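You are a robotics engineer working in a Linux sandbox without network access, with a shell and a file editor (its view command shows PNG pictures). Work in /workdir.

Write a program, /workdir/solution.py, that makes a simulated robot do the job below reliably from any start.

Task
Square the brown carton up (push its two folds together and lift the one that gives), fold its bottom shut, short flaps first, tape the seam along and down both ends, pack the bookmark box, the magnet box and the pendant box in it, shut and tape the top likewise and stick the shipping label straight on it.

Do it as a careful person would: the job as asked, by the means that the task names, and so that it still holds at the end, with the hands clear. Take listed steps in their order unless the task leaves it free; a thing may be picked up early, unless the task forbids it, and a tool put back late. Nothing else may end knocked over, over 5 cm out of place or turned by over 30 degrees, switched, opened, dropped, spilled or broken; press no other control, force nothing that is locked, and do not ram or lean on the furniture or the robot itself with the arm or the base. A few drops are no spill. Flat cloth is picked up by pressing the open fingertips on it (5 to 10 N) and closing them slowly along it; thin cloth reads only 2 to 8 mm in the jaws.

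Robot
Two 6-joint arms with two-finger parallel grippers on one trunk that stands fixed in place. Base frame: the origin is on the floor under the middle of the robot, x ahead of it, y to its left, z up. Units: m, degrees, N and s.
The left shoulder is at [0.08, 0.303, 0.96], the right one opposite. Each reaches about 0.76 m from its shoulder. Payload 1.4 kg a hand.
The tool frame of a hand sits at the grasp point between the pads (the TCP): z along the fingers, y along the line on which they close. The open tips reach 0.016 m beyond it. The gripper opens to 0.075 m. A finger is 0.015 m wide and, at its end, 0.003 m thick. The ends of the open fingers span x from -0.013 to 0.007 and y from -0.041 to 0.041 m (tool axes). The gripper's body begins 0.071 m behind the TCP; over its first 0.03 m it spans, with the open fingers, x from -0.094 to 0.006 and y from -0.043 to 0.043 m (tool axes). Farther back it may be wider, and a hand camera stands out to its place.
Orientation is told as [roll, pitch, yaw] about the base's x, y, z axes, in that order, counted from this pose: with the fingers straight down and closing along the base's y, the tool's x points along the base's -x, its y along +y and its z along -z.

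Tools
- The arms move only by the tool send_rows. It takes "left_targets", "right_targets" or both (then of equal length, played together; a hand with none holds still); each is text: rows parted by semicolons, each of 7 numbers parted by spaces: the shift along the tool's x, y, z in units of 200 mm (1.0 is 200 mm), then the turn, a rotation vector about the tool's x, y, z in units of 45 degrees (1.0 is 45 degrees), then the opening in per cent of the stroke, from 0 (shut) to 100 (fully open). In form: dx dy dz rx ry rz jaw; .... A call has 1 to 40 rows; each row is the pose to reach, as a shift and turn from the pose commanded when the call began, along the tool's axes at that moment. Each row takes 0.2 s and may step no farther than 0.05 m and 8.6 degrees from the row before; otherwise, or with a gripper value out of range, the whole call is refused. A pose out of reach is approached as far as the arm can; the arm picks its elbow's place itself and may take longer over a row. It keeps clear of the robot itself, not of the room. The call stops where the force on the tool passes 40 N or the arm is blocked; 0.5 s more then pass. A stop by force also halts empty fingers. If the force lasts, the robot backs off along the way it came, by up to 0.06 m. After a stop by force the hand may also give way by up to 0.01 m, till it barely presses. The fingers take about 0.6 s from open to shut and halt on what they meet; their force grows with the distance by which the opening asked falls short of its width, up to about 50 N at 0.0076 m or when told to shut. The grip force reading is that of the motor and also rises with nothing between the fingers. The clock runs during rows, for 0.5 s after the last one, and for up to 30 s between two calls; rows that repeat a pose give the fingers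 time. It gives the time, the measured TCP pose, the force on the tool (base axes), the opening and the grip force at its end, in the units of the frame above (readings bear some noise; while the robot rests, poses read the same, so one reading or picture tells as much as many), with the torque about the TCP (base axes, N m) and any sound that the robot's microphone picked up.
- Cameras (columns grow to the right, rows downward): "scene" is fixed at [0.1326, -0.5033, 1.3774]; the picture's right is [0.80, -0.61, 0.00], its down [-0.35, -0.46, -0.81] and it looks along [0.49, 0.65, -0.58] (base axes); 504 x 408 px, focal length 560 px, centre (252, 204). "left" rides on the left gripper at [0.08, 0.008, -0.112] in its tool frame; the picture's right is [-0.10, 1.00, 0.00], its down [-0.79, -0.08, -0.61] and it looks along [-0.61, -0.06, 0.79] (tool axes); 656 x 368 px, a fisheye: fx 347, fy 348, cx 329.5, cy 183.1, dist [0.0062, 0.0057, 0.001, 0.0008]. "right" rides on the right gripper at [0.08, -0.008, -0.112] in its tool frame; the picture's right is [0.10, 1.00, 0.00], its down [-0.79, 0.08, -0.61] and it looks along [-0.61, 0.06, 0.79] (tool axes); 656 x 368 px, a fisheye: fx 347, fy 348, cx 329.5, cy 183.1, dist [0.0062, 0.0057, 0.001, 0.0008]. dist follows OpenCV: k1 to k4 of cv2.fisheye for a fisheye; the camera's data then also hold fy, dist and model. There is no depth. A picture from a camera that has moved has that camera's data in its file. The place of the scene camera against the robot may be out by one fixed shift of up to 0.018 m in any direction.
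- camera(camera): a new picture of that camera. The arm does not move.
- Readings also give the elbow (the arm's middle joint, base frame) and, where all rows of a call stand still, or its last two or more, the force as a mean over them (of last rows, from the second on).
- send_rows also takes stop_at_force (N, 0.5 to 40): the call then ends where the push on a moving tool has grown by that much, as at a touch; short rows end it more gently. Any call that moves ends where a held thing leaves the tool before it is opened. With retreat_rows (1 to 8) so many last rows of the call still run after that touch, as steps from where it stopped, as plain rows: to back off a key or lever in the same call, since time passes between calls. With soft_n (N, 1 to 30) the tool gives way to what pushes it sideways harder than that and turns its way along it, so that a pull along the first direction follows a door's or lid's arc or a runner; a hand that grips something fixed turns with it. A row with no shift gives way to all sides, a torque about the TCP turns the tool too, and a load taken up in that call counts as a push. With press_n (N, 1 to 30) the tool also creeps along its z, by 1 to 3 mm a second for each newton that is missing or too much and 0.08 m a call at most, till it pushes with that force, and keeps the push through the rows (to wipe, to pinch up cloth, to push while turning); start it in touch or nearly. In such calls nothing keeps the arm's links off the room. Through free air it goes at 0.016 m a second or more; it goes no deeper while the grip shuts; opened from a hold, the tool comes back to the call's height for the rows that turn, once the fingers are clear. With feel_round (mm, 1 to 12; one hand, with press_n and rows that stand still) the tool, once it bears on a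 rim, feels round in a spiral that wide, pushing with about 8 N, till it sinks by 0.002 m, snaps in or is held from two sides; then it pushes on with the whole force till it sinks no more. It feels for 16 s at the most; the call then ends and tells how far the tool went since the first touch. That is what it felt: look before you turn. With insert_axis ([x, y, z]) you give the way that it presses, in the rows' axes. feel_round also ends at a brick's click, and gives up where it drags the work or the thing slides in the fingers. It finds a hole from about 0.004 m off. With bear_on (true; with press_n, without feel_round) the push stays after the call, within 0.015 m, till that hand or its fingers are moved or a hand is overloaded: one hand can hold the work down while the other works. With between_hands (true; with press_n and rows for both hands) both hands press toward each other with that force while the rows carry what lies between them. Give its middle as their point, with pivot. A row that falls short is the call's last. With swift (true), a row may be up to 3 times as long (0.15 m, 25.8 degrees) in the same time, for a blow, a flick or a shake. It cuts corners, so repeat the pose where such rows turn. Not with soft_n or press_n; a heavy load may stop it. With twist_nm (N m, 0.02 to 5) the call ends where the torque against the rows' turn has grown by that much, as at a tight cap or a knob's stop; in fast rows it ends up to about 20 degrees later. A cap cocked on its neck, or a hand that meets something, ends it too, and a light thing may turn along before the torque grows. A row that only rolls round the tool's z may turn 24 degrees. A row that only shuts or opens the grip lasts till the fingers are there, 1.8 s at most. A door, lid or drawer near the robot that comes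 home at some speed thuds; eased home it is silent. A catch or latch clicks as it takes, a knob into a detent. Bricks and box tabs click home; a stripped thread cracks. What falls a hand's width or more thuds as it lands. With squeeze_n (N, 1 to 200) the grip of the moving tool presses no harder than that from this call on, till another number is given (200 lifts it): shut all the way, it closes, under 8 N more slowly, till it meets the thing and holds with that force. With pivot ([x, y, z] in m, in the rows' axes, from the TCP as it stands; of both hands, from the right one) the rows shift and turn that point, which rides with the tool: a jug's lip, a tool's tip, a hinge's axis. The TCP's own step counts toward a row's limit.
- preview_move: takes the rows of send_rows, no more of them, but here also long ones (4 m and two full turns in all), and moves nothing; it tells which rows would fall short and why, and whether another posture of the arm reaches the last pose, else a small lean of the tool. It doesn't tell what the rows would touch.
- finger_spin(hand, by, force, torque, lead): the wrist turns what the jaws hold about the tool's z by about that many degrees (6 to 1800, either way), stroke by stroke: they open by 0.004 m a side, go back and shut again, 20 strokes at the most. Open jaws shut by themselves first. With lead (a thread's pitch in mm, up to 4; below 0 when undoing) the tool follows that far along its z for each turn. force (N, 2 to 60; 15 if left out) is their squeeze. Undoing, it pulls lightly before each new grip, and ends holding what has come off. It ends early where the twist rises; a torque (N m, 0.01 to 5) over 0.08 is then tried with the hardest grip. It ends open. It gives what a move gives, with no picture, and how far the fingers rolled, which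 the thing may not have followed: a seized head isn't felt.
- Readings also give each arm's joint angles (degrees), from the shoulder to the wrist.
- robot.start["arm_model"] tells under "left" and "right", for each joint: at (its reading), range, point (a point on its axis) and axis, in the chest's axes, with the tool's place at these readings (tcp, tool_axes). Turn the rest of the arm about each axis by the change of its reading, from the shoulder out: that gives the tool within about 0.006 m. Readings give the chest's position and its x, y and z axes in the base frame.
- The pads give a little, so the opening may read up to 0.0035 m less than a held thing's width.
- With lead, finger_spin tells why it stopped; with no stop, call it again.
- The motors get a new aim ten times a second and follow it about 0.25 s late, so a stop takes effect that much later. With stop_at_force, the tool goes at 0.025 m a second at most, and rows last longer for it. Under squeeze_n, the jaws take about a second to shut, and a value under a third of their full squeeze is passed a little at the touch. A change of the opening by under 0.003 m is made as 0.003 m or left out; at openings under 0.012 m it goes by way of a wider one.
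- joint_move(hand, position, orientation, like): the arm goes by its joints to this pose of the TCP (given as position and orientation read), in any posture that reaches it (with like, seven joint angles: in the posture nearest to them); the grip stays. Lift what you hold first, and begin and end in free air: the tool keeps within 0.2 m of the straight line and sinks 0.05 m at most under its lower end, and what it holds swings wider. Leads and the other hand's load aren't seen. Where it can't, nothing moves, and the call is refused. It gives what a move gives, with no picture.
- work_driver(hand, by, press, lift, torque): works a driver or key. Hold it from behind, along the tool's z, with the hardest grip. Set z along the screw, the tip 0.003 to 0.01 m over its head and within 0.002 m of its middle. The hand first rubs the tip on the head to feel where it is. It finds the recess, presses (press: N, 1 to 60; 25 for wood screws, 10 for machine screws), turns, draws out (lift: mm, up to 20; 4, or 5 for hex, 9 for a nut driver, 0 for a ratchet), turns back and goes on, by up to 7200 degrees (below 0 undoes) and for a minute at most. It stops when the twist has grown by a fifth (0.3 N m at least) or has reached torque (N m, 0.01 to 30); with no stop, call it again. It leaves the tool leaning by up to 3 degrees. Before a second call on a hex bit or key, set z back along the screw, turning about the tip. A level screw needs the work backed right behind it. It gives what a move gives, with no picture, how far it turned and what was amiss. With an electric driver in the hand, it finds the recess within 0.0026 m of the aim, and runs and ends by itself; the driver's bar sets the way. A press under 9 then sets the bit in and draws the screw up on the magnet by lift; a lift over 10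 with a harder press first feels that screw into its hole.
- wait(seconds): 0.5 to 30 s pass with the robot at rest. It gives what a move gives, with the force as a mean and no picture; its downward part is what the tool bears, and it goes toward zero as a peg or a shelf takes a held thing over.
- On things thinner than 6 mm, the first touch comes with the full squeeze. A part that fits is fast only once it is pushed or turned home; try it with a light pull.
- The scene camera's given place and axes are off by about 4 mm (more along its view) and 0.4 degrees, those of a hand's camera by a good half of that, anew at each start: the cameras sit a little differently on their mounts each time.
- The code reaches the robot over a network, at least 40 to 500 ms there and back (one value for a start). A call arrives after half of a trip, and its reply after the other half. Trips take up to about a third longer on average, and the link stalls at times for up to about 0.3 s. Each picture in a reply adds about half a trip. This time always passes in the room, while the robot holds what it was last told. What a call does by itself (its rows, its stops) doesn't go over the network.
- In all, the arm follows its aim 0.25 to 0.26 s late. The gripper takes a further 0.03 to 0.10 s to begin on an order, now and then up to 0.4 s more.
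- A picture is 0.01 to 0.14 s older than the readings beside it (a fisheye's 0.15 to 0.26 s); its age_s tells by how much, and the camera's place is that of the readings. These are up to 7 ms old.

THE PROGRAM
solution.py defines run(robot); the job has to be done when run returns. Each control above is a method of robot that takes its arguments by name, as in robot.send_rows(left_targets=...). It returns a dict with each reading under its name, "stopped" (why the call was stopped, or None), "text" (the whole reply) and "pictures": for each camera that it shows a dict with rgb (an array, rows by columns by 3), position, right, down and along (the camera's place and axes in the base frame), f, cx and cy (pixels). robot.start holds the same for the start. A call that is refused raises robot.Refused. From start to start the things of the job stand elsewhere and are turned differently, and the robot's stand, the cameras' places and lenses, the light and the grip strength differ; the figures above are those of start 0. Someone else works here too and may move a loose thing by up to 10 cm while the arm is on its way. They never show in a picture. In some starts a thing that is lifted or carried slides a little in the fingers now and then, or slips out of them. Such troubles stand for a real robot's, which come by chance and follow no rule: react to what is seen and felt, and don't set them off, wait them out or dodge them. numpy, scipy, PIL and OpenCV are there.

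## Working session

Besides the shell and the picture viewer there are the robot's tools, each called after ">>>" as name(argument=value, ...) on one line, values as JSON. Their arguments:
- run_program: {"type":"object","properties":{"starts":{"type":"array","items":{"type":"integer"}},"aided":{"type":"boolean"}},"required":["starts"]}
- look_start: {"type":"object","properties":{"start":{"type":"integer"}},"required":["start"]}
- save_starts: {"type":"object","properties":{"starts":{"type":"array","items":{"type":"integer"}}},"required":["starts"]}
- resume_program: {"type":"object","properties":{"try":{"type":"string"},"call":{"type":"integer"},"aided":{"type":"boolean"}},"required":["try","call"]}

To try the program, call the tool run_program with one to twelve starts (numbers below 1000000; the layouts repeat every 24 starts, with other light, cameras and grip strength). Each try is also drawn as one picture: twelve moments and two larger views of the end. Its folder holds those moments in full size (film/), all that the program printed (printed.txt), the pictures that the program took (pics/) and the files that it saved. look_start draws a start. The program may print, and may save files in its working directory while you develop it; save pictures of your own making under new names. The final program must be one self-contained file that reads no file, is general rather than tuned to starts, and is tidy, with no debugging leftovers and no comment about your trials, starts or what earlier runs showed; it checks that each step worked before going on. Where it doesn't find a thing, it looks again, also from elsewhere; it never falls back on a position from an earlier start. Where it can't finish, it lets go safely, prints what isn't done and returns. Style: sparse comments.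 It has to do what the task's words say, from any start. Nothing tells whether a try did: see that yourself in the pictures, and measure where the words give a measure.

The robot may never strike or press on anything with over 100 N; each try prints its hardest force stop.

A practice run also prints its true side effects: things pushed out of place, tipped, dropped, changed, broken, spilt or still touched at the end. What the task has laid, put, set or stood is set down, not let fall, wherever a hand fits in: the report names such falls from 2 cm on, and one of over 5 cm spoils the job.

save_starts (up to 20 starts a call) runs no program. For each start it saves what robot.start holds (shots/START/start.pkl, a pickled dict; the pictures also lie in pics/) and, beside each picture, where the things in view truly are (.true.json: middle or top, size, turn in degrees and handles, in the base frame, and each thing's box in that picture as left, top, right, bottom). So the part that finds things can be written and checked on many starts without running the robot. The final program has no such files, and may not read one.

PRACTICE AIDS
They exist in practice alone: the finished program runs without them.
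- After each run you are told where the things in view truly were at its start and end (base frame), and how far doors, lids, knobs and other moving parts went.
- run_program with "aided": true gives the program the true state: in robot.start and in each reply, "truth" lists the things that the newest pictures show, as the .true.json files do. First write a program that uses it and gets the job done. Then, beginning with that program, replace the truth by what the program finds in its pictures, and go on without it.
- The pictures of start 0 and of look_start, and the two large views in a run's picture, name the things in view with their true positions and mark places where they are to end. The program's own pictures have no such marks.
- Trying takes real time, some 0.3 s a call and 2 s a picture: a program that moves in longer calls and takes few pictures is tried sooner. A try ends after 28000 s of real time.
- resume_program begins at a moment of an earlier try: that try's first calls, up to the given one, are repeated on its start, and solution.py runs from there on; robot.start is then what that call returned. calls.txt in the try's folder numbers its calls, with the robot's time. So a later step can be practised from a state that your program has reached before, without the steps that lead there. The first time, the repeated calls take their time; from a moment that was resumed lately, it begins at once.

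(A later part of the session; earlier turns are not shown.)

>>> run_program(starts=[27,32,26,29,34,39,40,41,45,44,47,43], aided=true)

```text
start 27: the program ran to its end; ended at 1146 s after 528 calls; force stops 0; side effects: none; picture: runs/068_start27/film.png
truly, at the start (base frame, m): brown carton middle [0.396, -0.034, 0.742], turned -89.0 degrees; bookmark box middle [0.454, 0.222, 0.751], turned 93.0 degrees; brown carton inside top [0.352, -0.035, 0.818], turned -89.0 degrees; magnet box middle [0.348, 0.168, 0.755], turned 49.0 degrees; pendant box middle [0.577, -0.185, 0.757], turned 68.0 degrees; shipping label middle [0.563, 0.077, 0.815], turned -55.0 degrees; brown carton back bottom flap middle [0.311, -0.186, 0.751], turned to 0.0 degrees (shut 90.0, open 0.0); brown carton right bottom flap middle [0.316, -0.221, 0.744], turned to -0.0 degrees (shut 90.0, open 0.0); brown carton back wall middle [0.4, -0.184, 0.751], turned to 178.0 degrees (shut 90.0, open 0.0); brown carton front bottom flap middle [0.308, -0.036, 0.742], turned to 0.0 degrees (shut 90.0, open 0.0); brown carton left bottom flap middle [0.311, -0.001, 0.748], turned to 0.0 degrees (shut 90.0, open 0.0); brown carton right wall middle [0.401, -0.219, 0.744], turned to 2.0 degrees (shut 90.0, open 0.0); brown carton left wall middle [0.396, 0.001, 0.748], turned to 2.0 degrees (shut 90.0, open 0.0); brown carton back top flap middle [0.489, -0.182, 0.751], turned to 0.0 degrees (shut 90.0, open 0.0); brown carton right top flap middle [0.486, -0.217, 0.744], turned to -0.0 degrees (shut 90.0, open 0.0); brown carton left top flap middle [0.48, 0.003, 0.748], turned to 0.0 degrees (shut 90.0, open 0.0)
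truly, at the end (base frame, m): brown carton middle [0.504, -0.125, 0.792], turned -92.0 degrees; shipping label middle [0.563, 0.077, 0.815], turned -55.0 degrees; brown carton left top flap middle [0.431, -0.051, 0.839], turned to 90.0 degrees (shut 90.0, open 0.0); brown carton back top flap middle [0.389, -0.126, 0.843], turned to 90.3 degrees (shut 90.0, open 0.0); brown carton back wall middle [0.351, -0.125, 0.792], turned to 92.1 degrees (shut 90.0, open 0.0); brown carton left wall middle [0.431, -0.013, 0.792], turned to 87.9 degrees (shut 90.0, open 0.0); brown carton front top flap middle [0.466, -0.124, 0.843], turned to 90.3 degrees (shut 90.0, open 0.0); brown carton right top flap middle [0.424, -0.199, 0.839], turned to 90.0 degrees (shut 90.0, open 0.0); brown carton right wall middle [0.424, -0.237, 0.792], turned to 87.9 degrees (shut 90.0, open 0.0); label feeder middle [0.584, 0.092, 0.777], turned -55.0 degrees; red tape gun middle [0.586, -0.548, 0.769], turned -7.0 degrees
truly, parts that move: brown carton back bottom flap turns from 90 (shut) to 0 (open) degrees: 0 at the start, -1.5 to 90.3 on the way, 90.2 at the end; brown carton right bottom flap turns from 90 (shut) to 0 (open) degrees: -0 at the start, -0 to 145.1 on the way, 89.8 at the end; brown carton back wall turns from 90 (shut) to 0 (open) degrees: 178 at the start, 45 to 178 on the way, 92.1 at the end; brown carton front bottom flap turns from 90 (shut) to 0 (open) degrees: 0 at the start, -0.5 to 90.3 on the way, 90.3 at the end; brown carton left bottom flap turns from 90 (shut) to 0 (open) degrees: 0 at the start, 0 to 141.2 on the way, 89.7 at the end; brown carton right wall turns from 90 (shut) to 0 (open) degrees: 2 at the start, 2 to 135 on the way, 87.9 at the end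; brown carton left wall turns from 90 (shut) to 0 (open) degrees: 2 at the start, 2 to 135 on the way, 87.9 at the end; brown carton back top flap turns from 90 (shut) to 0 (open) degrees: 0 at the start, -1.2 to 90.3 on the way, 90.3 at the end

start 32: the program ran to its end; ended at 1462 s after 668 calls; force stops 0; side effects: none; picture: runs/068_start32/film.png
truly, at the start (base frame, m): brown carton middle [0.376, -0.109, 0.742], turned -71.0 degrees; bookmark box middle [0.515, 0.172, 0.751], turned -111.0 degrees; brown carton inside top [0.333, -0.123, 0.818], turned -71.0 degrees; magnet box middle [0.349, 0.135, 0.755], turned 18.0 degrees; pendant box middle [0.585, -0.11, 0.757], turned -163.0 degrees; shipping label middle [0.641, 0.085, 0.815], turned -63.0 degrees; brown carton left bottom flap middle [0.284, -0.103, 0.748], turned to 0.0 degrees (shut 90.0, open 0.0); brown carton front bottom flap middle [0.292, -0.138, 0.742], turned to 0.0 degrees (shut 90.0, open 0.0); brown carton left wall middle [0.364, -0.075, 0.748], turned to 2.0 degrees (shut 90.0, open 0.0); brown carton left top flap middle [0.444, -0.048, 0.748], turned to 0.0 degrees (shut 90.0, open 0.0); brown carton back bottom flap middle [0.341, -0.279, 0.751], turned to 0.0 degrees (shut 90.0, open 0.0); brown carton back wall middle [0.425, -0.25, 0.751], turned to 178.0 degrees (shut 90.0, open 0.0); brown carton front top flap middle [0.46, -0.079, 0.742], turned to 0.0 degrees (shut 90.0, open 0.0); brown carton right bottom flap middle [0.356, -0.311, 0.744], turned to -0.0 degrees (shut 90.0, open 0.0); brown carton right wall middle [0.436, -0.284, 0.744], turned to 2.0 degrees (shut 90.0, open 0.0); brown carton back top flap middle [0.509, -0.221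, 0.751], turned to 0.0 degrees (shut 90.0, open 0.0)
truly, at the end (base frame, m): brown carton middle [0.503, -0.151, 0.792], turned -93.0 degrees; shipping label middle [0.641, 0.085, 0.815], turned -63.0 degrees; brown carton left top flap middle [0.432, -0.076, 0.839], turned to 90.0 degrees (shut 90.0, open 0.0); brown carton right wall middle [0.419, -0.261, 0.792], turned to 87.5 degrees (shut 90.0, open 0.0); brown carton back top flap middle [0.387, -0.15, 0.843], turned to 90.3 degrees (shut 90.0, open 0.0); brown carton right top flap middle [0.42, -0.223, 0.839], turned to 90.0 degrees (shut 90.0, open 0.0); red tape gun middle [0.484, -0.518, 0.769], turned 51.0 degrees; brown carton back wall middle [0.349, -0.148, 0.792], turned to 92.5 degrees (shut 90.0, open 0.0); brown carton left wall middle [0.433, -0.038, 0.792], turned to 87.5 degrees (shut 90.0, open 0.0); brown carton front top flap middle [0.465, -0.148, 0.843], turned to 90.3 degrees (shut 90.0, open 0.0); leaflet middle [0.811, -0.225, 0.873], turned -82.0 degrees; label feeder middle [0.664, 0.097, 0.777], turned -63.0 degrees
truly, parts that move: brown carton left bottom flap turns from 90 (shut) to 0 (open) degrees: 0 at the start, 0 to 140.7 on the way, 89.7 at the end; brown carton front bottom flap turns from 90 (shut) to 0 (open) degrees: 0 at the start, -0.7 to 90.3 on the way, 90.1 at the end; brown carton left wall turns from 90 (shut) to 0 (open) degrees: 2 at the start, 2 to 135 on the way, 87.5 at the end; brown carton left top flap turns from 90 (shut) to 0 (open) degrees: 0 at the start, 0 to 144.5 on the way, 90 at the end; brown carton back bottom flap turns from 90 (shut) to 0 (open) degrees: 0 at the start, -1.5 to 90.3 on the way, 90.1 at the end; brown carton back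 wall turns from 90 (shut) to 0 (open) degrees: 178 at the start, 45 to 178 on the way, 92.5 at the end; brown carton front top flap turns from 90 (shut) to 0 (open) degrees: 0 at the start, 0 to 90.3 on the way, 90.3 at the end; brown carton right bottom flap turns from 90 (shut) to 0 (open) degrees: -0 at the start, -0 to 144.1 on the way, 89.7 at the end

start 26: the program ran to its end; ended at 1295 s after 637 calls; force stops 0; side effects: none; picture: runs/068_start26/film.png
truly, at the start (base frame, m): brown carton middle [0.387, -0.099, 0.742], turned -88.0 degrees; bookmark box middle [0.514, 0.237, 0.751], turned 109.0 degrees; brown carton inside top [0.343, -0.101, 0.818], turned -88.0 degrees; magnet box middle [0.372, 0.143, 0.755], turned 20.0 degrees; pendant box middle [0.52, 0.079, 0.757], turned 164.0 degrees; shipping label middle [0.649, 0.108, 0.815], turned -101.0 degrees; brown carton left bottom flap middle [0.301, -0.067, 0.748], turned to 0.0 degrees (shut 90.0, open 0.0); brown carton front bottom flap middle [0.299, -0.102, 0.742], turned to 0.0 degrees (shut 90.0, open 0.0); brown carton left wall middle [0.386, -0.064, 0.748], turned to 2.0 degrees (shut 90.0, open 0.0); brown carton back bottom flap middle [0.305, -0.252, 0.751], turned to 0.0 degrees (shut 90.0, open 0.0); brown carton back wall middle [0.394, -0.249, 0.751], turned to 178.0 degrees (shut 90.0, open 0.0); brown carton left top flap middle [0.471, -0.06, 0.748], turned to 0.0 degrees (shut 90.0, open 0.0); brown carton front top flap middle [0.476, -0.095, 0.742], turned to 0.0 degrees (shut 90.0, open 0.0); brown carton right bottom flap middle [0.31, -0.287, 0.744], turned to -0.0 degrees (shut 90.0, open 0.0); brown carton right wall middle [0.395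, -0.284, 0.744], turned to 2.0 degrees (shut 90.0, open 0.0); brown carton back top flap middle [0.482, -0.245, 0.751], turned to 0.0 degrees (shut 90.0, open 0.0)
truly, at the end (base frame, m): brown carton middle [0.512, -0.107, 0.792], turned -89.0 degrees; shipping label middle [0.649, 0.108, 0.815], turned -101.0 degrees; brown carton back top flap middle [0.396, -0.114, 0.843], turned to 90.3 degrees (shut 90.0, open 0.0); brown carton front top flap middle [0.473, -0.108, 0.843], turned to 90.2 degrees (shut 90.0, open 0.0); brown carton left top flap middle [0.435, -0.037, 0.839], turned to 90.0 degrees (shut 90.0, open 0.0); brown carton right top flap middle [0.435, -0.185, 0.839], turned to 90.0 degrees (shut 90.0, open 0.0); brown carton back wall middle [0.358, -0.115, 0.792], turned to 92.0 degrees (shut 90.0, open 0.0); brown carton left wall middle [0.432, 0.001, 0.792], turned to 88.0 degrees (shut 90.0, open 0.0); brown carton right wall middle [0.437, -0.223, 0.792], turned to 88.0 degrees (shut 90.0, open 0.0); label feeder middle [0.675, 0.103, 0.777], turned -101.0 degrees; red tape gun middle [0.514, -0.452, 0.769], turned -2.0 degrees
truly, parts that move: brown carton left bottom flap turns from 90 (shut) to 0 (open) degrees: 0 at the start, 0 to 139.6 on the way, 89.7 at the end; brown carton front bottom flap turns from 90 (shut) to 0 (open) degrees: 0 at the start, -1.3 to 90.3 on the way, 90.2 at the end; brown carton left wall turns from 90 (shut) to 0 (open) degrees: 2 at the start, 2 to 135 on the way, 88 at the end; brown carton back bottom flap turns from 90 (shut) to 0 (open) degrees: 0 at the start, -1.5 to 90.3 on the way, 90.2 at the end; brown carton back wall turns from 90 (shut) to 0 (open) degrees: 178 at the start, 45 to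 178 on the way, 92 at the end; brown carton left top flap turns from 90 (shut) to 0 (open) degrees: 0 at the start, 0 to 141.4 on the way, 90 at the end; brown carton front top flap turns from 90 (shut) to 0 (open) degrees: 0 at the start, 0 to 90.3 on the way, 90.2 at the end; brown carton right bottom flap turns from 90 (shut) to 0 (open) degrees: -0 at the start, -0 to 144.5 on the way, 89.7 at the end

start 29: the program ran to its end; ended at 357 s after 213 calls; force stops 0; side effects: none; picture: runs/068_start29/film.png
truly, at the start (base frame, m): bookmark box middle [0.465, 0.306, 0.751], turned -47.0 degrees; brown carton inside top [0.474, 0.053, 0.818], turned -123.0 degrees; magnet box middle [0.335, 0.264, 0.755], turned 115.0 degrees; pendant box middle [0.671, 0.118, 0.757], turned 124.0 degrees; shipping label middle [0.643, 0.242, 0.815], turned -87.0 degrees; brown carton back bottom flap middle [0.355, -0.048, 0.751], turned to 0.0 degrees (shut 90.0, open 0.0); brown carton right bottom flap middle [0.339, -0.08, 0.744], turned to -0.0 degrees (shut 90.0, open 0.0); brown carton back wall middle [0.429, -0.097, 0.751], turned to 178.0 degrees (shut 90.0, open 0.0); brown carton right wall middle [0.41, -0.127, 0.744], turned to 2.0 degrees (shut 90.0, open 0.0); brown carton front bottom flap middle [0.437, 0.077, 0.742], turned to 0.0 degrees (shut 90.0, open 0.0); brown carton left bottom flap middle [0.46, 0.104, 0.748], turned to 0.0 degrees (shut 90.0, open 0.0); brown carton right top flap middle [0.481, -0.173, 0.744], turned to -0.0 degrees (shut 90.0, open 0.0); brown carton back top flap middle [0.503, -0.146, 0.751], turned to 0.0 degrees (shut 90.0, open 0.0); brown carton left wall middle [0.531, 0.057, 0.748],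 turned to 2.0 degrees (shut 90.0, open 0.0); brown carton front top flap middle [0.586, -0.021, 0.742], turned to 0.0 degrees (shut 90.0, open 0.0); brown carton left top flap middle [0.602, 0.011, 0.748], turned to 0.0 degrees (shut 90.0, open 0.0)
truly, at the end (base frame, m): brown carton middle [0.363, -0.128, 0.866], turned -87.0 degrees; bookmark box middle [0.465, 0.306, 0.751], turned -47.0 degrees; brown carton inside top [0.44, -0.123, 0.911], turned -87.0 degrees; magnet box middle [0.335, 0.264, 0.755], turned 115.0 degrees; pendant box middle [0.671, 0.118, 0.757], turned 124.0 degrees; shipping label middle [0.643, 0.242, 0.815], turned -87.0 degrees; brown carton right wall middle [0.446, -0.244, 0.866], turned to 83.0 degrees (shut 90.0, open 0.0); brown carton left wall middle [0.433, -0.021, 0.866], turned to 83.0 degrees (shut 90.0, open 0.0); brown carton left bottom flap middle [0.433, -0.021, 0.951], turned to 0.4 degrees (shut 90.0, open 0.0); brown carton right bottom flap middle [0.446, -0.244, 0.951], turned to 0.0 degrees (shut 90.0, open 0.0); brown carton right top flap middle [0.446, -0.244, 0.782], turned to -0.0 degrees (shut 90.0, open 0.0); brown carton left top flap middle [0.433, -0.021, 0.782], turned to 0.0 degrees (shut 90.0, open 0.0); brown carton front bottom flap middle [0.363, -0.128, 0.955], turned to 0.0 degrees (shut 90.0, open 0.0); brown carton back wall middle [0.516, -0.137, 0.866], turned to 97.0 degrees (shut 90.0, open 0.0); brown carton back bottom flap middle [0.516, -0.137, 0.955], turned to 0.0 degrees (shut 90.0, open 0.0); brown carton front top flap middle [0.363, -0.128, 0.778], turned to 0.0 degrees (shut 90.0, open 0.0)
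truly, parts that move: brown carton back bottom flap turns from 90 (shut) to 0 (open) degrees: 0 at the start, 0 to 0 on the way, 0 at the end; brown carton right bottom flap turns from 90 (shut) to 0 (open) degrees: -0 at the start, -0 to -0 on the way, 0 at the end; brown carton back wall turns from 90 (shut) to 0 (open) degrees: 178 at the start, 45 to 178 on the way, 97 at the end; brown carton right wall turns from 90 (shut) to 0 (open) degrees: 2 at the start, 2 to 135 on the way, 83 at the end; brown carton front bottom flap turns from 90 (shut) to 0 (open) degrees: 0 at the start, 0 to 0 on the way, 0 at the end; brown carton left bottom flap turns from 90 (shut) to 0 (open) degrees: 0 at the start, 0 to 0.4 on the way, 0.4 at the end; brown carton right top flap turns from 90 (shut) to 0 (open) degrees: -0 at the start, -0 to -0 on the way, -0 at the end; brown carton back top flap turns from 90 (shut) to 0 (open) degrees: 0 at the start, 0 to 1.4 on the way, 1.2 at the end

start 34: the program ran to its end; ended at 1555 s after 687 calls; force stops 0; side effects: none; picture: runs/068_start34/film.png
truly, at the start (base frame, m): brown carton middle [0.495, -0.102, 0.742], turned -81.0 degrees; bookmark box middle [0.375, 0.253, 0.751], turned 161.0 degrees; brown carton inside top [0.451, -0.109, 0.818], turned -81.0 degrees; magnet box middle [0.38, 0.098, 0.755], turned -7.0 degrees; pendant box middle [0.673, -0.086, 0.757], turned -177.0 degrees; shipping label middle [0.54, 0.227, 0.815], turned -113.0 degrees; brown carton left bottom flap middle [0.405, -0.081, 0.748], turned to 0.0 degrees (shut 90.0, open 0.0); brown carton front bottom flap middle [0.407, -0.116, 0.742], turned to 0.0 degrees (shut 90.0, open 0.0); brown carton back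 bottom flap middle [0.432, -0.264, 0.751], turned to 0.0 degrees (shut 90.0, open 0.0); brown carton left wall middle [0.489, -0.067, 0.748], turned to 2.0 degrees (shut 90.0, open 0.0); brown carton right bottom flap middle [0.442, -0.298, 0.744], turned to -0.0 degrees (shut 90.0, open 0.0); brown carton back wall middle [0.52, -0.25, 0.751], turned to 178.0 degrees (shut 90.0, open 0.0); label feeder middle [0.564, 0.217, 0.777], turned -113.0 degrees; brown carton left top flap middle [0.573, -0.053, 0.748], turned to 0.0 degrees (shut 90.0, open 0.0); brown carton front top flap middle [0.583, -0.087, 0.742], turned to 0.0 degrees (shut 90.0, open 0.0); brown carton back top flap middle [0.607, -0.235, 0.751], turned to 0.0 degrees (shut 90.0, open 0.0)
truly, at the end (base frame, m): brown carton middle [0.498, -0.137, 0.792], turned -93.0 degrees; shipping label middle [0.395, -0.139, 0.845], turned -180.0 degrees; brown carton right top flap middle [0.417, -0.21, 0.839], turned to 90.0 degrees (shut 90.0, open 0.0); brown carton back top flap middle [0.383, -0.138, 0.843], turned to 90.3 degrees (shut 90.0, open 0.0); brown carton right wall middle [0.416, -0.248, 0.792], turned to 87.4 degrees (shut 90.0, open 0.0); brown carton front top flap middle [0.46, -0.135, 0.843], turned to 90.2 degrees (shut 90.0, open 0.0); brown carton back wall middle [0.344, -0.136, 0.792], turned to 92.6 degrees (shut 90.0, open 0.0); brown carton left top flap middle [0.426, -0.063, 0.839], turned to 90.0 degrees (shut 90.0, open 0.0); label feeder middle [0.565, 0.217, 0.777], turned -112.0 degrees; red tape gun middle [0.514, -0.418, 0.769], turned -5.0 degrees; brown carton left wall middle [0.426, -0.025, 0.792], turned to 87.4 degrees (shut 90.0, open 0.0)
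truly, parts that move: brown carton left bottom flap turns from 90 (shut) to 0 (open) degrees: 0 at the start, 0 to 139.3 on the way, 89.7 at the end; brown carton front bottom flap turns from 90 (shut) to 0 (open) degrees: 0 at the start, 0 to 90.3 on the way, 90 at the end; brown carton back bottom flap turns from 90 (shut) to 0 (open) degrees: 0 at the start, 0 to 90.3 on the way, 90.1 at the end; brown carton left wall turns from 90 (shut) to 0 (open) degrees: 2 at the start, 2 to 135 on the way, 87.4 at the end; brown carton right bottom flap turns from 90 (shut) to 0 (open) degrees: -0 at the start, -0 to 142.6 on the way, 89.7 at the end; brown carton back wall turns from 90 (shut) to 0 (open) degrees: 178 at the start, 45 to 178 on the way, 92.6 at the end; brown carton left top flap turns from 90 (shut) to 0 (open) degrees: 0 at the start, 0 to 142 on the way, 90 at the end; brown carton front top flap turns from 90 (shut) to 0 (open) degrees: 0 at the start, -0.1 to 90.3 on the way, 90.2 at the end

start 39: the program ran to its end; ended at 252 s after 138 calls; force stops 0; side effects: none; picture: runs/068_start39/film.png
truly, at the start (base frame, m): brown carton middle [0.369, -0.098, 0.742], turned -69.0 degrees; bookmark box middle [0.422, 0.183, 0.751], turned -93.0 degrees; brown carton inside top [0.327, -0.113, 0.818], turned -69.0 degrees; magnet box middle [0.28, 0.183, 0.755], turned 173.0 degrees; pendant box middle [0.547, 0.006, 0.757], turned 54.0 degrees; shipping label middle [0.525, 0.185, 0.815], turned -85.0 degrees; brown carton left bottom flap middle [0.277, -0.095, 0.748], turned to 0.0 degrees (shut 90.0, open 0.0); brown carton front bottom flap middle [0.286, -0.129, 0.742], turned to 0.0 degrees (shut 90.0, open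 0.0); brown carton left wall middle [0.357, -0.065, 0.748], turned to 2.0 degrees (shut 90.0, open 0.0); brown carton left top flap middle [0.436, -0.035, 0.748], turned to 0.0 degrees (shut 90.0, open 0.0); label feeder middle [0.551, 0.188, 0.777], turned -85.0 degrees; brown carton front top flap middle [0.452, -0.066, 0.742], turned to 0.0 degrees (shut 90.0, open 0.0); brown carton back bottom flap middle [0.339, -0.269, 0.751], turned to 0.0 degrees (shut 90.0, open 0.0); brown carton back wall middle [0.422, -0.238, 0.751], turned to 178.0 degrees (shut 90.0, open 0.0); brown carton right bottom flap middle [0.355, -0.301, 0.744], turned to -0.0 degrees (shut 90.0, open 0.0); brown carton right wall middle [0.435, -0.271, 0.744], turned to 2.0 degrees (shut 90.0, open 0.0)
truly, at the end (base frame, m): brown carton middle [0.369, -0.098, 0.742], turned -69.0 degrees; bookmark box middle [0.277, -0.377, 0.751], turned 104.0 degrees; brown carton inside top [0.327, -0.113, 0.818], turned -69.0 degrees; magnet box middle [0.28, 0.183, 0.755], turned 173.0 degrees; pendant box middle [0.552, -0.36, 0.757], turned -77.0 degrees; shipping label middle [0.525, 0.185, 0.815], turned -85.0 degrees; brown carton right wall middle [0.435, -0.271, 0.744], turned to 2.0 degrees (shut 90.0, open 0.0); brown carton left wall middle [0.357, -0.065, 0.748], turned to 2.0 degrees (shut 90.0, open 0.0); red tape gun middle [0.385, -0.492, 0.769], turned 38.0 degrees; brown carton left bottom flap middle [0.277, -0.095, 0.748], turned to 0.0 degrees (shut 90.0, open 0.0); brown carton right bottom flap middle [0.355, -0.301, 0.744], turned to -0.0 degrees (shut 90.0, open 0.0); brown carton back wall middle [0.422, -0.238, 0.751], turned to 178.0 degrees (shut 90.0, open 0.0);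 brown carton left top flap middle [0.436, -0.035, 0.748], turned to 0.0 degrees (shut 90.0, open 0.0); brown carton back bottom flap middle [0.339, -0.269, 0.751], turned to 0.0 degrees (shut 90.0, open 0.0); brown carton front bottom flap middle [0.286, -0.129, 0.742], turned to 0.0 degrees (shut 90.0, open 0.0); brown carton back top flap middle [0.505, -0.206, 0.751], turned to 0.0 degrees (shut 90.0, open 0.0)
truly, parts that move: brown carton left bottom flap turns from 90 (shut) to 0 (open) degrees: 0 at the start, 0 to 0 on the way, 0 at the end; brown carton front bottom flap turns from 90 (shut) to 0 (open) degrees: 0 at the start, 0 to 0 on the way, 0 at the end; brown carton left wall turns from 90 (shut) to 0 (open) degrees: 2 at the start, 2 to 2 on the way, 2 at the end; brown carton left top flap turns from 90 (shut) to 0 (open) degrees: 0 at the start, 0 to 0 on the way, 0 at the end; brown carton front top flap turns from 90 (shut) to 0 (open) degrees: 0 at the start, 0 to 0 on the way, 0 at the end; brown carton back bottom flap turns from 90 (shut) to 0 (open) degrees: 0 at the start, 0 to 0 on the way, 0 at the end; brown carton back wall turns from 90 (shut) to 0 (open) degrees: 178 at the start, 178 to 178 on the way, 178 at the end; brown carton right bottom flap turns from 90 (shut) to 0 (open) degrees: -0 at the start, -0 to -0 on the way, -0 at the end

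start 40: the program ran to its end; ended at 1161 s after 588 calls; force stops 0; side effects: none; picture: runs/068_start40/film.png
truly, at the start (base frame, m): bookmark box middle [0.525, 0.204, 0.751], turned 79.0 degrees; brown carton inside top [0.465, -0.039, 0.818], turned -111.0 degrees; magnet box middle [0.408, 0.182, 0.755], turned 73.0 degrees; pendant box middle [0.696, -0.126, 0.757], turned -119.0 degrees; shipping label middle [0.657, 0.132, 0.815], turned -103.0 degrees; brown carton back bottom flap middle [0.369, -0.162, 0.751], turned to 0.0 degrees (shut 90.0, open 0.0); brown carton right bottom flap middle [0.36, -0.196, 0.744], turned to -0.0 degrees (shut 90.0, open 0.0); brown carton back wall middle [0.451, -0.195, 0.751], turned to 178.0 degrees (shut 90.0, open 0.0); brown carton front bottom flap middle [0.423, -0.023, 0.742], turned to 0.0 degrees (shut 90.0, open 0.0); brown carton right wall middle [0.439, -0.227, 0.744], turned to 2.0 degrees (shut 90.0, open 0.0); brown carton left bottom flap middle [0.44, 0.009, 0.748], turned to 0.0 degrees (shut 90.0, open 0.0); brown carton left wall middle [0.519, -0.022, 0.748], turned to 2.0 degrees (shut 90.0, open 0.0); brown carton back top flap middle [0.534, -0.227, 0.751], turned to 0.0 degrees (shut 90.0, open 0.0); brown carton right top flap middle [0.518, -0.258, 0.744], turned to -0.0 degrees (shut 90.0, open 0.0); brown carton front top flap middle [0.589, -0.087, 0.742], turned to 0.0 degrees (shut 90.0, open 0.0); brown carton left top flap middle [0.598, -0.053, 0.748], turned to 0.0 degrees (shut 90.0, open 0.0)
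truly, at the end (base frame, m): brown carton middle [0.509, -0.145, 0.792], turned -93.0 degrees; shipping label middle [0.405, -0.157, 0.845], turned 178.0 degrees; brown carton right top flap middle [0.427, -0.216, 0.839], turned to 90.0 degrees (shut 90.0, open 0.0); brown carton back top flap middle [0.393, -0.142, 0.843], turned to 90.3 degrees (shut 90.0, open 0.0); brown carton right wall middle [0.425, -0.254, 0.792], turned to 88.7 degrees (shut 90.0, open 0.0); brown carton front top flap middle [0.471, -0.143, 0.843], turned to 90.2 degrees (shut 90.0, open 0.0); brown carton back wall middle [0.355, -0.139, 0.792], turned to 91.3 degrees (shut 90.0, open 0.0); brown carton left top flap middle [0.437, -0.069, 0.839], turned to 90.0 degrees (shut 90.0, open 0.0); brown carton left wall middle [0.439, -0.031, 0.792], turned to 88.7 degrees (shut 90.0, open 0.0); red tape gun middle [0.595, -0.428, 0.769], turned 2.0 degrees; label feeder middle [0.682, 0.126, 0.777], turned -103.0 degrees
truly, parts that move: brown carton back bottom flap turns from 90 (shut) to 0 (open) degrees: 0 at the start, 0 to 90.3 on the way, 90.2 at the end; brown carton right bottom flap turns from 90 (shut) to 0 (open) degrees: -0 at the start, -0 to 141.8 on the way, 89.7 at the end; brown carton back wall turns from 90 (shut) to 0 (open) degrees: 178 at the start, 45 to 178 on the way, 91.3 at the end; brown carton front bottom flap turns from 90 (shut) to 0 (open) degrees: 0 at the start, 0 to 90.3 on the way, 90.2 at the end; brown carton right wall turns from 90 (shut) to 0 (open) degrees: 2 at the start, 2 to 135 on the way, 88.7 at the end; brown carton left bottom flap turns from 90 (shut) to 0 (open) degrees: 0 at the start, 0 to 138.7 on the way, 89.7 at the end; brown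 carton left wall turns from 90 (shut) to 0 (open) degrees: 2 at the start, 2 to 135 on the way, 88.7 at the end; brown carton back top flap turns from 90 (shut) to 0 (open) degrees: 0 at the start, 0 to 90.3 on the way, 90.3 at the end

start 41: the program ran to its end; ended at 1148 s after 566 calls; force stops 0; side effects: none; picture: runs/068_start41/film.png
truly, at the start (base frame, m): bookmark box middle [0.521, 0.255, 0.751], turned 140.0 degrees; brown carton inside top [0.466, -0.11, 0.818], turned -125.0 degrees; magnet box middle [0.355, 0.126, 0.755], turned 80.0 degrees; pendant box middle [0.461, 0.125, 0.757], turned 95.0 degrees; shipping label middle [0.611, 0.096, 0.815], turned -97.0 degrees; brown carton back bottom flap middle [0.344, -0.207, 0.751], turned to 0.0 degrees (shut 90.0, open 0.0); brown carton right bottom flap middle [0.327, -0.238, 0.744], turned to -0.0 degrees (shut 90.0, open 0.0); brown carton front bottom flap middle [0.43, -0.085, 0.742], turned to 0.0 degrees (shut 90.0, open 0.0); brown carton left bottom flap middle [0.453, -0.059, 0.748], turned to 0.0 degrees (shut 90.0, open 0.0); brown carton back wall middle [0.416, -0.259, 0.751], turned to 178.0 degrees (shut 90.0, open 0.0); brown carton right wall middle [0.396, -0.288, 0.744], turned to 2.0 degrees (shut 90.0, open 0.0); brown carton left wall middle [0.523, -0.107, 0.748], turned to 2.0 degrees (shut 90.0, open 0.0); brown carton back top flap middle [0.489, -0.31, 0.751], turned to 0.0 degrees (shut 90.0, open 0.0); brown carton right top flap middle [0.465, -0.336, 0.744], turned to -0.0 degrees (shut 90.0, open 0.0); brown carton front top flap middle [0.575, -0.187, 0.742], turned to 0.0 degrees (shut 90.0, open 0.0); brown carton left top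 flap middle [0.592, -0.156, 0.748], turned to 0.0 degrees (shut 90.0, open 0.0)
truly, at the end (base frame, m): brown carton middle [0.507, -0.125, 0.792], turned -91.0 degrees; shipping label middle [0.405, -0.135, 0.845], turned -179.0 degrees; brown carton right top flap middle [0.429, -0.2, 0.839], turned to 90.0 degrees (shut 90.0, open 0.0); brown carton back top flap middle [0.392, -0.128, 0.843], turned to 90.3 degrees (shut 90.0, open 0.0); brown carton right wall middle [0.429, -0.238, 0.792], turned to 88.3 degrees (shut 90.0, open 0.0); brown carton front top flap middle [0.469, -0.125, 0.843], turned to 90.2 degrees (shut 90.0, open 0.0); brown carton back wall middle [0.354, -0.128, 0.792], turned to 91.7 degrees (shut 90.0, open 0.0); brown carton left top flap middle [0.432, -0.053, 0.839], turned to 90.0 degrees (shut 90.0, open 0.0); brown carton left wall middle [0.432, -0.015, 0.792], turned to 88.3 degrees (shut 90.0, open 0.0); red tape gun middle [0.551, -0.476, 0.769], turned 5.0 degrees; label feeder middle [0.637, 0.092, 0.777], turned -97.0 degrees
truly, parts that move: brown carton back bottom flap turns from 90 (shut) to 0 (open) degrees: 0 at the start, 0 to 90.3 on the way, 90 at the end; brown carton right bottom flap turns from 90 (shut) to 0 (open) degrees: -0 at the start, -0 to 141 on the way, 89.7 at the end; brown carton front bottom flap turns from 90 (shut) to 0 (open) degrees: 0 at the start, 0 to 90.3 on the way, 90.1 at the end; brown carton left bottom flap turns from 90 (shut) to 0 (open) degrees: 0 at the start, 0 to 139.9 on the way, 89.7 at the end; brown carton back wall turns from 90 (shut) to 0 (open) degrees: 178 at the start, 45 to 178 on the way, 91.7 at the end; brown carton right wall turns from 90 (shut) to 0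 (open) degrees: 2 at the start, 2 to 135 on the way, 88.3 at the end; brown carton left wall turns from 90 (shut) to 0 (open) degrees: 2 at the start, 2 to 135 on the way, 88.3 at the end; brown carton back top flap turns from 90 (shut) to 0 (open) degrees: 0 at the start, 0 to 90.3 on the way, 90.3 at the end

start 45: the program ran to its end; ended at 651 s after 354 calls; force stops 0; side effects: order bookmarks is still touched; picture: runs/068_start45/film.png
truly, at the start (base frame, m): bookmark box middle [0.429, 0.165, 0.751], turned -74.0 degrees; brown carton inside top [0.369, -0.06, 0.818], turned -115.0 degrees; magnet box middle [0.31, 0.154, 0.755], turned -19.0 degrees; pendant box middle [0.591, -0.165, 0.757], turned 159.0 degrees; shipping label middle [0.534, 0.174, 0.815], turned -78.0 degrees; brown carton back bottom flap middle [0.265, -0.177, 0.751], turned to 0.0 degrees (shut 90.0, open 0.0); brown carton left bottom flap middle [0.348, -0.011, 0.748], turned to 0.0 degrees (shut 90.0, open 0.0); brown carton back wall middle [0.345, -0.215, 0.751], turned to 178.0 degrees (shut 90.0, open 0.0); brown carton right bottom flap middle [0.254, -0.21, 0.744], turned to -0.0 degrees (shut 90.0, open 0.0); brown carton right wall middle [0.33, -0.247, 0.744], turned to 2.0 degrees (shut 90.0, open 0.0); brown carton front bottom flap middle [0.329, -0.041, 0.742], turned to 0.0 degrees (shut 90.0, open 0.0); brown carton left wall middle [0.425, -0.048, 0.748], turned to 2.0 degrees (shut 90.0, open 0.0); brown carton back top flap middle [0.426, -0.253, 0.751], turned to 0.0 degrees (shut 90.0, open 0.0); brown carton right top flap middle [0.407, -0.283, 0.744], turned to -0.0 degrees (shut 90.0, open 0.0); label feeder middle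 [0.56, 0.18, 0.777], turned -78.0 degrees; brown carton front top flap middle [0.49, -0.118, 0.742], turned to 0.0 degrees (shut 90.0, open 0.0)
truly, at the end (base frame, m): brown carton middle [0.507, -0.125, 0.792], turned -90.0 degrees; bookmark box middle [0.355, 0.071, 0.79], turned -17.0 degrees; magnet box middle [0.31, 0.154, 0.755], turned -19.0 degrees; pendant box middle [0.586, -0.399, 0.757], turned 105.0 degrees; shipping label middle [0.534, 0.174, 0.815], turned -78.0 degrees; brown carton left wall middle [0.429, -0.016, 0.792], turned to 87.5 degrees (shut 90.0, open 0.0); brown carton left top flap middle [0.429, -0.017, 0.877], turned to 0.7 degrees (shut 90.0, open 0.0); brown carton right top flap middle [0.431, -0.239, 0.877], turned to 1.0 degrees (shut 90.0, open 0.0); brown carton left bottom flap middle [0.431, -0.055, 0.746], turned to 90.0 degrees (shut 90.0, open 0.0); brown carton back top flap middle [0.354, -0.132, 0.881], turned to 0.9 degrees (shut 90.0, open 0.0); brown carton back wall middle [0.353, -0.132, 0.792], turned to 92.5 degrees (shut 90.0, open 0.0); brown carton back bottom flap middle [0.391, -0.132, 0.742], turned to 90.2 degrees (shut 90.0, open 0.0); brown carton right wall middle [0.431, -0.24, 0.792], turned to 87.5 degrees (shut 90.0, open 0.0); brown carton front bottom flap middle [0.469, -0.125, 0.742], turned to 90.3 degrees (shut 90.0, open 0.0); label feeder middle [0.56, 0.18, 0.777], turned -78.0 degrees; brown carton front top flap middle [0.506, -0.125, 0.881], turned to 0.7 degrees (shut 90.0, open 0.0)
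truly, parts that move: brown carton back bottom flap turns from 90 (shut) to 0 (open) degrees: 0 at the start, 0 to 90.3 on the way, 90.2 at the end; brown carton left bottom flap turns from 90 (shut) to 0 (open) degrees: 0 at the start, 0 to 140.7 on the way, 90 at the end; brown carton back wall turns from 90 (shut) to 0 (open) degrees: 178 at the start, 45 to 178 on the way, 92.5 at the end; brown carton right bottom flap turns from 90 (shut) to 0 (open) degrees: -0 at the start, -0 to 144.2 on the way, 90 at the end; brown carton right wall turns from 90 (shut) to 0 (open) degrees: 2 at the start, 2 to 135 on the way, 87.5 at the end; brown carton front bottom flap turns from 90 (shut) to 0 (open) degrees: 0 at the start, 0 to 90.3 on the way, 90.3 at the end; brown carton left wall turns from 90 (shut) to 0 (open) degrees: 2 at the start, 2 to 135 on the way, 87.5 at the end; brown carton back top flap turns from 90 (shut) to 0 (open) degrees: 0 at the start, 0 to 1.6 on the way, 0.9 at the end

start 44: the program ran to its end; ended at 950 s after 520 calls; force stops 0; side effects: none; picture: runs/068_start44/film.png
truly, at the start (base frame, m): bookmark box middle [0.432, 0.315, 0.751], turned 77.0 degrees; brown carton inside top [0.44, -0.005, 0.818], turned -90.0 degrees; magnet box middle [0.4, 0.18, 0.755], turned -6.0 degrees; pendant box middle [0.544, 0.267, 0.757], turned -76.0 degrees; shipping label middle [0.635, 0.21, 0.815], turned -90.0 degrees; brown carton front bottom flap middle [0.396, -0.005, 0.742], turned to 0.0 degrees (shut 90.0, open 0.0); brown carton left bottom flap middle [0.4, 0.03, 0.748], turned to 0.0 degrees (shut 90.0, open 0.0); brown carton back bottom flap middle [0.396, -0.155, 0.751], turned to 0.0 degrees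 (shut 90.0, open 0.0); brown carton right bottom flap middle [0.4, -0.19, 0.744], turned to -0.0 degrees (shut 90.0, open 0.0); brown carton left wall middle [0.485, 0.03, 0.748], turned to 2.0 degrees (shut 90.0, open 0.0); brown carton back wall middle [0.485, -0.155, 0.751], turned to 178.0 degrees (shut 90.0, open 0.0); brown carton right wall middle [0.485, -0.19, 0.744], turned to 2.0 degrees (shut 90.0, open 0.0); brown carton left top flap middle [0.57, 0.03, 0.748], turned to 0.0 degrees (shut 90.0, open 0.0); brown carton front top flap middle [0.574, -0.005, 0.742], turned to 0.0 degrees (shut 90.0, open 0.0); brown carton back top flap middle [0.574, -0.155, 0.751], turned to 0.0 degrees (shut 90.0, open 0.0); brown carton right top flap middle [0.57, -0.19, 0.744], turned to -0.0 degrees (shut 90.0, open 0.0)
truly, at the end (base frame, m): brown carton middle [0.351, -0.128, 0.866], turned -85.0 degrees; bookmark box middle [0.432, 0.315, 0.751], turned 77.0 degrees; brown carton inside top [0.427, -0.121, 0.911], turned -85.0 degrees; magnet box middle [0.4, 0.18, 0.755], turned -6.0 degrees; pendant box middle [0.544, 0.267, 0.757], turned -76.0 degrees; shipping label middle [0.635, 0.21, 0.815], turned -90.0 degrees; brown carton right bottom flap middle [0.436, -0.197, 0.915], turned to 87.7 degrees (shut 90.0, open 0.0); brown carton right wall middle [0.438, -0.236, 0.866], turned to 87.9 degrees (shut 90.0, open 0.0); brown carton front bottom flap middle [0.38, -0.126, 0.942], turned to 50.1 degrees (shut 90.0, open 0.0); brown carton left bottom flap middle [0.42, -0.051, 0.914], turned to 88.6 degrees (shut 90.0, open 0.0); brown carton right top flap middle [0.438, -0.236, 0.782], turned to -0.0 degrees (shut 90.0, open 0.0); brown carton back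 bottom flap middle [0.488, -0.121, 0.952], turned to 25.2 degrees (shut 90.0, open 0.0); brown carton left wall middle [0.418, -0.013, 0.866], turned to 87.9 degrees (shut 90.0, open 0.0); brown carton front top flap middle [0.351, -0.128, 0.778], turned to 0.3 degrees (shut 90.0, open 0.0); brown carton back wall middle [0.504, -0.12, 0.866], turned to 92.1 degrees (shut 90.0, open 0.0); brown carton back top flap middle [0.504, -0.12, 0.778], turned to 1.1 degrees (shut 90.0, open 0.0)
truly, parts that move: brown carton front bottom flap turns from 90 (shut) to 0 (open) degrees: 0 at the start, -0.3 to 87.5 on the way, 50.1 at the end; brown carton left bottom flap turns from 90 (shut) to 0 (open) degrees: 0 at the start, 0 to 142.7 on the way, 88.6 at the end; brown carton back bottom flap turns from 90 (shut) to 0 (open) degrees: 0 at the start, -1.5 to 49.8 on the way, 25.2 at the end; brown carton right bottom flap turns from 90 (shut) to 0 (open) degrees: -0 at the start, -0 to 144.6 on the way, 87.7 at the end; brown carton left wall turns from 90 (shut) to 0 (open) degrees: 2 at the start, 2 to 135 on the way, 87.9 at the end; brown carton back wall turns from 90 (shut) to 0 (open) degrees: 178 at the start, 45 to 178 on the way, 92.1 at the end; brown carton right wall turns from 90 (shut) to 0 (open) degrees: 2 at the start, 2 to 135 on the way, 87.9 at the end; brown carton left top flap turns from 90 (shut) to 0 (open) degrees: 0 at the start, 0 to 0 on the way, -0 at the end

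start 47: the program ran to its end; ended at 1239 s after 547 calls; force stops 0; side effects: bookmark box was let fall 3 cm into its place; picture: runs/068_start47/film.png
truly, at the start (base frame, m): bookmark box middle [0.508, 0.138, 0.751], turned 102.0 degrees; brown carton inside top [0.426, -0.142, 0.818], turned -85.0 degrees; magnet box middle [0.399, 0.131, 0.755], turned -82.0 degrees; pendant box middle [0.64, -0.086, 0.757], turned 145.0 degrees; shipping label middle [0.681, 0.124, 0.815], turned -113.0 degrees; brown carton left bottom flap middle [0.383, -0.111, 0.748], turned to 0.0 degrees (shut 90.0, open 0.0); brown carton front bottom flap middle [0.382, -0.146, 0.742], turned to 0.0 degrees (shut 90.0, open 0.0); brown carton left wall middle [0.468, -0.104, 0.748], turned to 2.0 degrees (shut 90.0, open 0.0); brown carton back bottom flap middle [0.395, -0.296, 0.751], turned to 0.0 degrees (shut 90.0, open 0.0); brown carton right bottom flap middle [0.402, -0.33, 0.744], turned to -0.0 degrees (shut 90.0, open 0.0); brown carton back wall middle [0.484, -0.288, 0.751], turned to 178.0 degrees (shut 90.0, open 0.0); brown carton left top flap middle [0.553, -0.096, 0.748], turned to 0.0 degrees (shut 90.0, open 0.0); brown carton front top flap middle [0.559, -0.131, 0.742], turned to 0.0 degrees (shut 90.0, open 0.0); brown carton right wall middle [0.487, -0.323, 0.744], turned to 2.0 degrees (shut 90.0, open 0.0); brown carton back top flap middle [0.572, -0.28, 0.751], turned to 0.0 degrees (shut 90.0, open 0.0)
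truly, at the end (base frame, m): brown carton middle [0.521, -0.131, 0.792], turned -92.0 degrees; shipping label middle [0.416, -0.145, 0.845], turned 179.0 degrees; brown carton right top flap middle [0.441, -0.206, 0.839], turned to 90.0 degrees (shut 90.0, open 0.0); brown carton back top flap middle [0.406, -0.134, 0.843], turned to 90.3 degrees (shut 90.0, open 0.0); brown carton right wall middle [0.441, -0.244, 0.792], turned to 87.5 degrees (shut 90.0, open 0.0); brown carton front top flap middle [0.483, -0.13, 0.843], turned to 90.1 degrees (shut 90.0, open 0.0); brown carton back wall middle [0.368, -0.133, 0.792], turned to 92.5 degrees (shut 90.0, open 0.0); brown carton left top flap middle [0.448, -0.058, 0.839], turned to 90.0 degrees (shut 90.0, open 0.0); brown carton left wall middle [0.448, -0.02, 0.792], turned to 87.5 degrees (shut 90.0, open 0.0); red tape gun middle [0.555, -0.562, 0.769], turned -2.0 degrees; label feeder middle [0.705, 0.114, 0.777], turned -113.0 degrees
truly, parts that move: brown carton left bottom flap turns from 90 (shut) to 0 (open) degrees: 0 at the start, 0 to 137.6 on the way, 89.8 at the end; brown carton front bottom flap turns from 90 (shut) to 0 (open) degrees: 0 at the start, -2.1 to 90.3 on the way, 90.2 at the end; brown carton left wall turns from 90 (shut) to 0 (open) degrees: 2 at the start, 2 to 135 on the way, 87.5 at the end; brown carton back bottom flap turns from 90 (shut) to 0 (open) degrees: 0 at the start, -1.5 to 90.3 on the way, 90 at the end; brown carton right bottom flap turns from 90 (shut) to 0 (open) degrees: -0 at the start, -0 to 142.5 on the way, 89.7 at the end; brown carton back wall turns from 90 (shut) to 0 (open) degrees: 178 at the start, 45 to 178 on the way, 92.5 at the end; brown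 carton left top flap turns from 90 (shut) to 0 (open) degrees: 0 at the start, 0 to 141.4 on the way, 90 at the end; brown carton front top flap turns from 90 (shut) to 0 (open) degrees: 0 at the start, -1.1 to 90.2 on the way, 90.1 at the end

start 43: the program ran to its end; ended at 744 s after 379 calls; force stops 0; side effects: none; picture: runs/068_start43/film.png
truly, at the start (base frame, m): brown carton middle [0.435, -0.005, 0.742], turned -90.0 degrees; bookmark box middle [0.498, 0.222, 0.751], turned 97.0 degrees; brown carton inside top [0.39, -0.005, 0.818], turned -90.0 degrees; magnet box middle [0.325, 0.236, 0.755], turned -41.0 degrees; pendant box middle [0.606, 0.106, 0.757], turned 83.0 degrees; shipping label middle [0.585, 0.21, 0.815], turned -90.0 degrees; brown carton back bottom flap middle [0.346, -0.155, 0.751], turned to 0.0 degrees (shut 90.0, open 0.0); brown carton front bottom flap middle [0.346, -0.005, 0.742], turned to 0.0 degrees (shut 90.0, open 0.0); brown carton left bottom flap middle [0.35, 0.03, 0.748], turned to 0.0 degrees (shut 90.0, open 0.0); brown carton right bottom flap middle [0.35, -0.19, 0.744], turned to -0.0 degrees (shut 90.0, open 0.0); brown carton back wall middle [0.435, -0.155, 0.751], turned to 178.0 degrees (shut 90.0, open 0.0); brown carton left wall middle [0.435, 0.03, 0.748], turned to 2.0 degrees (shut 90.0, open 0.0); brown carton right wall middle [0.435, -0.19, 0.744], turned to 2.0 degrees (shut 90.0, open 0.0); brown carton back top flap middle [0.524, -0.155, 0.751], turned to 0.0 degrees (shut 90.0, open 0.0); brown carton front top flap middle [0.524, -0.005, 0.742], turned to 0.0 degrees (shut 90.0, open 0.0); brown carton left top flap middle [0.52, 0.03, 0.748], turned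 to 0.0 degrees (shut 90.0, open 0.0)
truly, at the end (base frame, m): brown carton middle [0.429, -0.134, 0.792], turned -89.0 degrees; bookmark box middle [0.434, 0.286, 0.751], turned 87.0 degrees; magnet box middle [0.325, 0.236, 0.755], turned -41.0 degrees; pendant box middle [0.606, 0.106, 0.757], turned 83.0 degrees; shipping label middle [0.585, 0.21, 0.815], turned -90.0 degrees; brown carton back top flap middle [0.275, -0.143, 0.881], turned to -0.0 degrees (shut 90.0, open 0.0); brown carton right top flap middle [0.354, -0.249, 0.877], turned to 1.4 degrees (shut 90.0, open 0.0); brown carton left top flap middle [0.35, -0.028, 0.877], turned to 1.4 degrees (shut 90.0, open 0.0); brown carton back wall middle [0.275, -0.143, 0.792], turned to 92.5 degrees (shut 90.0, open 0.0); brown carton right wall middle [0.354, -0.25, 0.792], turned to 87.5 degrees (shut 90.0, open 0.0); brown carton front top flap middle [0.428, -0.134, 0.881], turned to 1.2 degrees (shut 90.0, open 0.0); brown carton right bottom flap middle [0.352, -0.212, 0.746], turned to 89.9 degrees (shut 90.0, open 0.0); brown carton back bottom flap middle [0.314, -0.142, 0.742], turned to 90.1 degrees (shut 90.0, open 0.0); brown carton left wall middle [0.35, -0.027, 0.792], turned to 87.5 degrees (shut 90.0, open 0.0); brown carton front bottom flap middle [0.391, -0.135, 0.742], turned to 90.2 degrees (shut 90.0, open 0.0); brown carton left bottom flap middle [0.353, -0.065, 0.746], turned to 89.9 degrees (shut 90.0, open 0.0)
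truly, parts that move: brown carton back bottom flap turns from 90 (shut) to 0 (open) degrees: 0 at the start, -1.5 to 90.3 on the way, 90.1 at the end; brown carton front bottom flap turns from 90 (shut) to 0 (open) degrees: 0 at the start, -1.1 to 90.3 on the way, 90.2 at the end; brown carton left bottom flap turns from 90 (shut) to 0 (open) degrees: 0 at the start, 0 to 143.2 on the way, 89.9 at the end; brown carton right bottom flap turns from 90 (shut) to 0 (open) degrees: -0 at the start, -0 to 144.1 on the way, 89.9 at the end; brown carton back wall turns from 90 (shut) to 0 (open) degrees: 178 at the start, 45 to 178 on the way, 92.5 at the end; brown carton left wall turns from 90 (shut) to 0 (open) degrees: 2 at the start, 2 to 135 on the way, 87.5 at the end; brown carton right wall turns from 90 (shut) to 0 (open) degrees: 2 at the start, 2 to 135 on the way, 87.5 at the end; brown carton back top flap turns from 90 (shut) to 0 (open) degrees: 0 at the start, 0 to 2.2 on the way, -0 at the end
```

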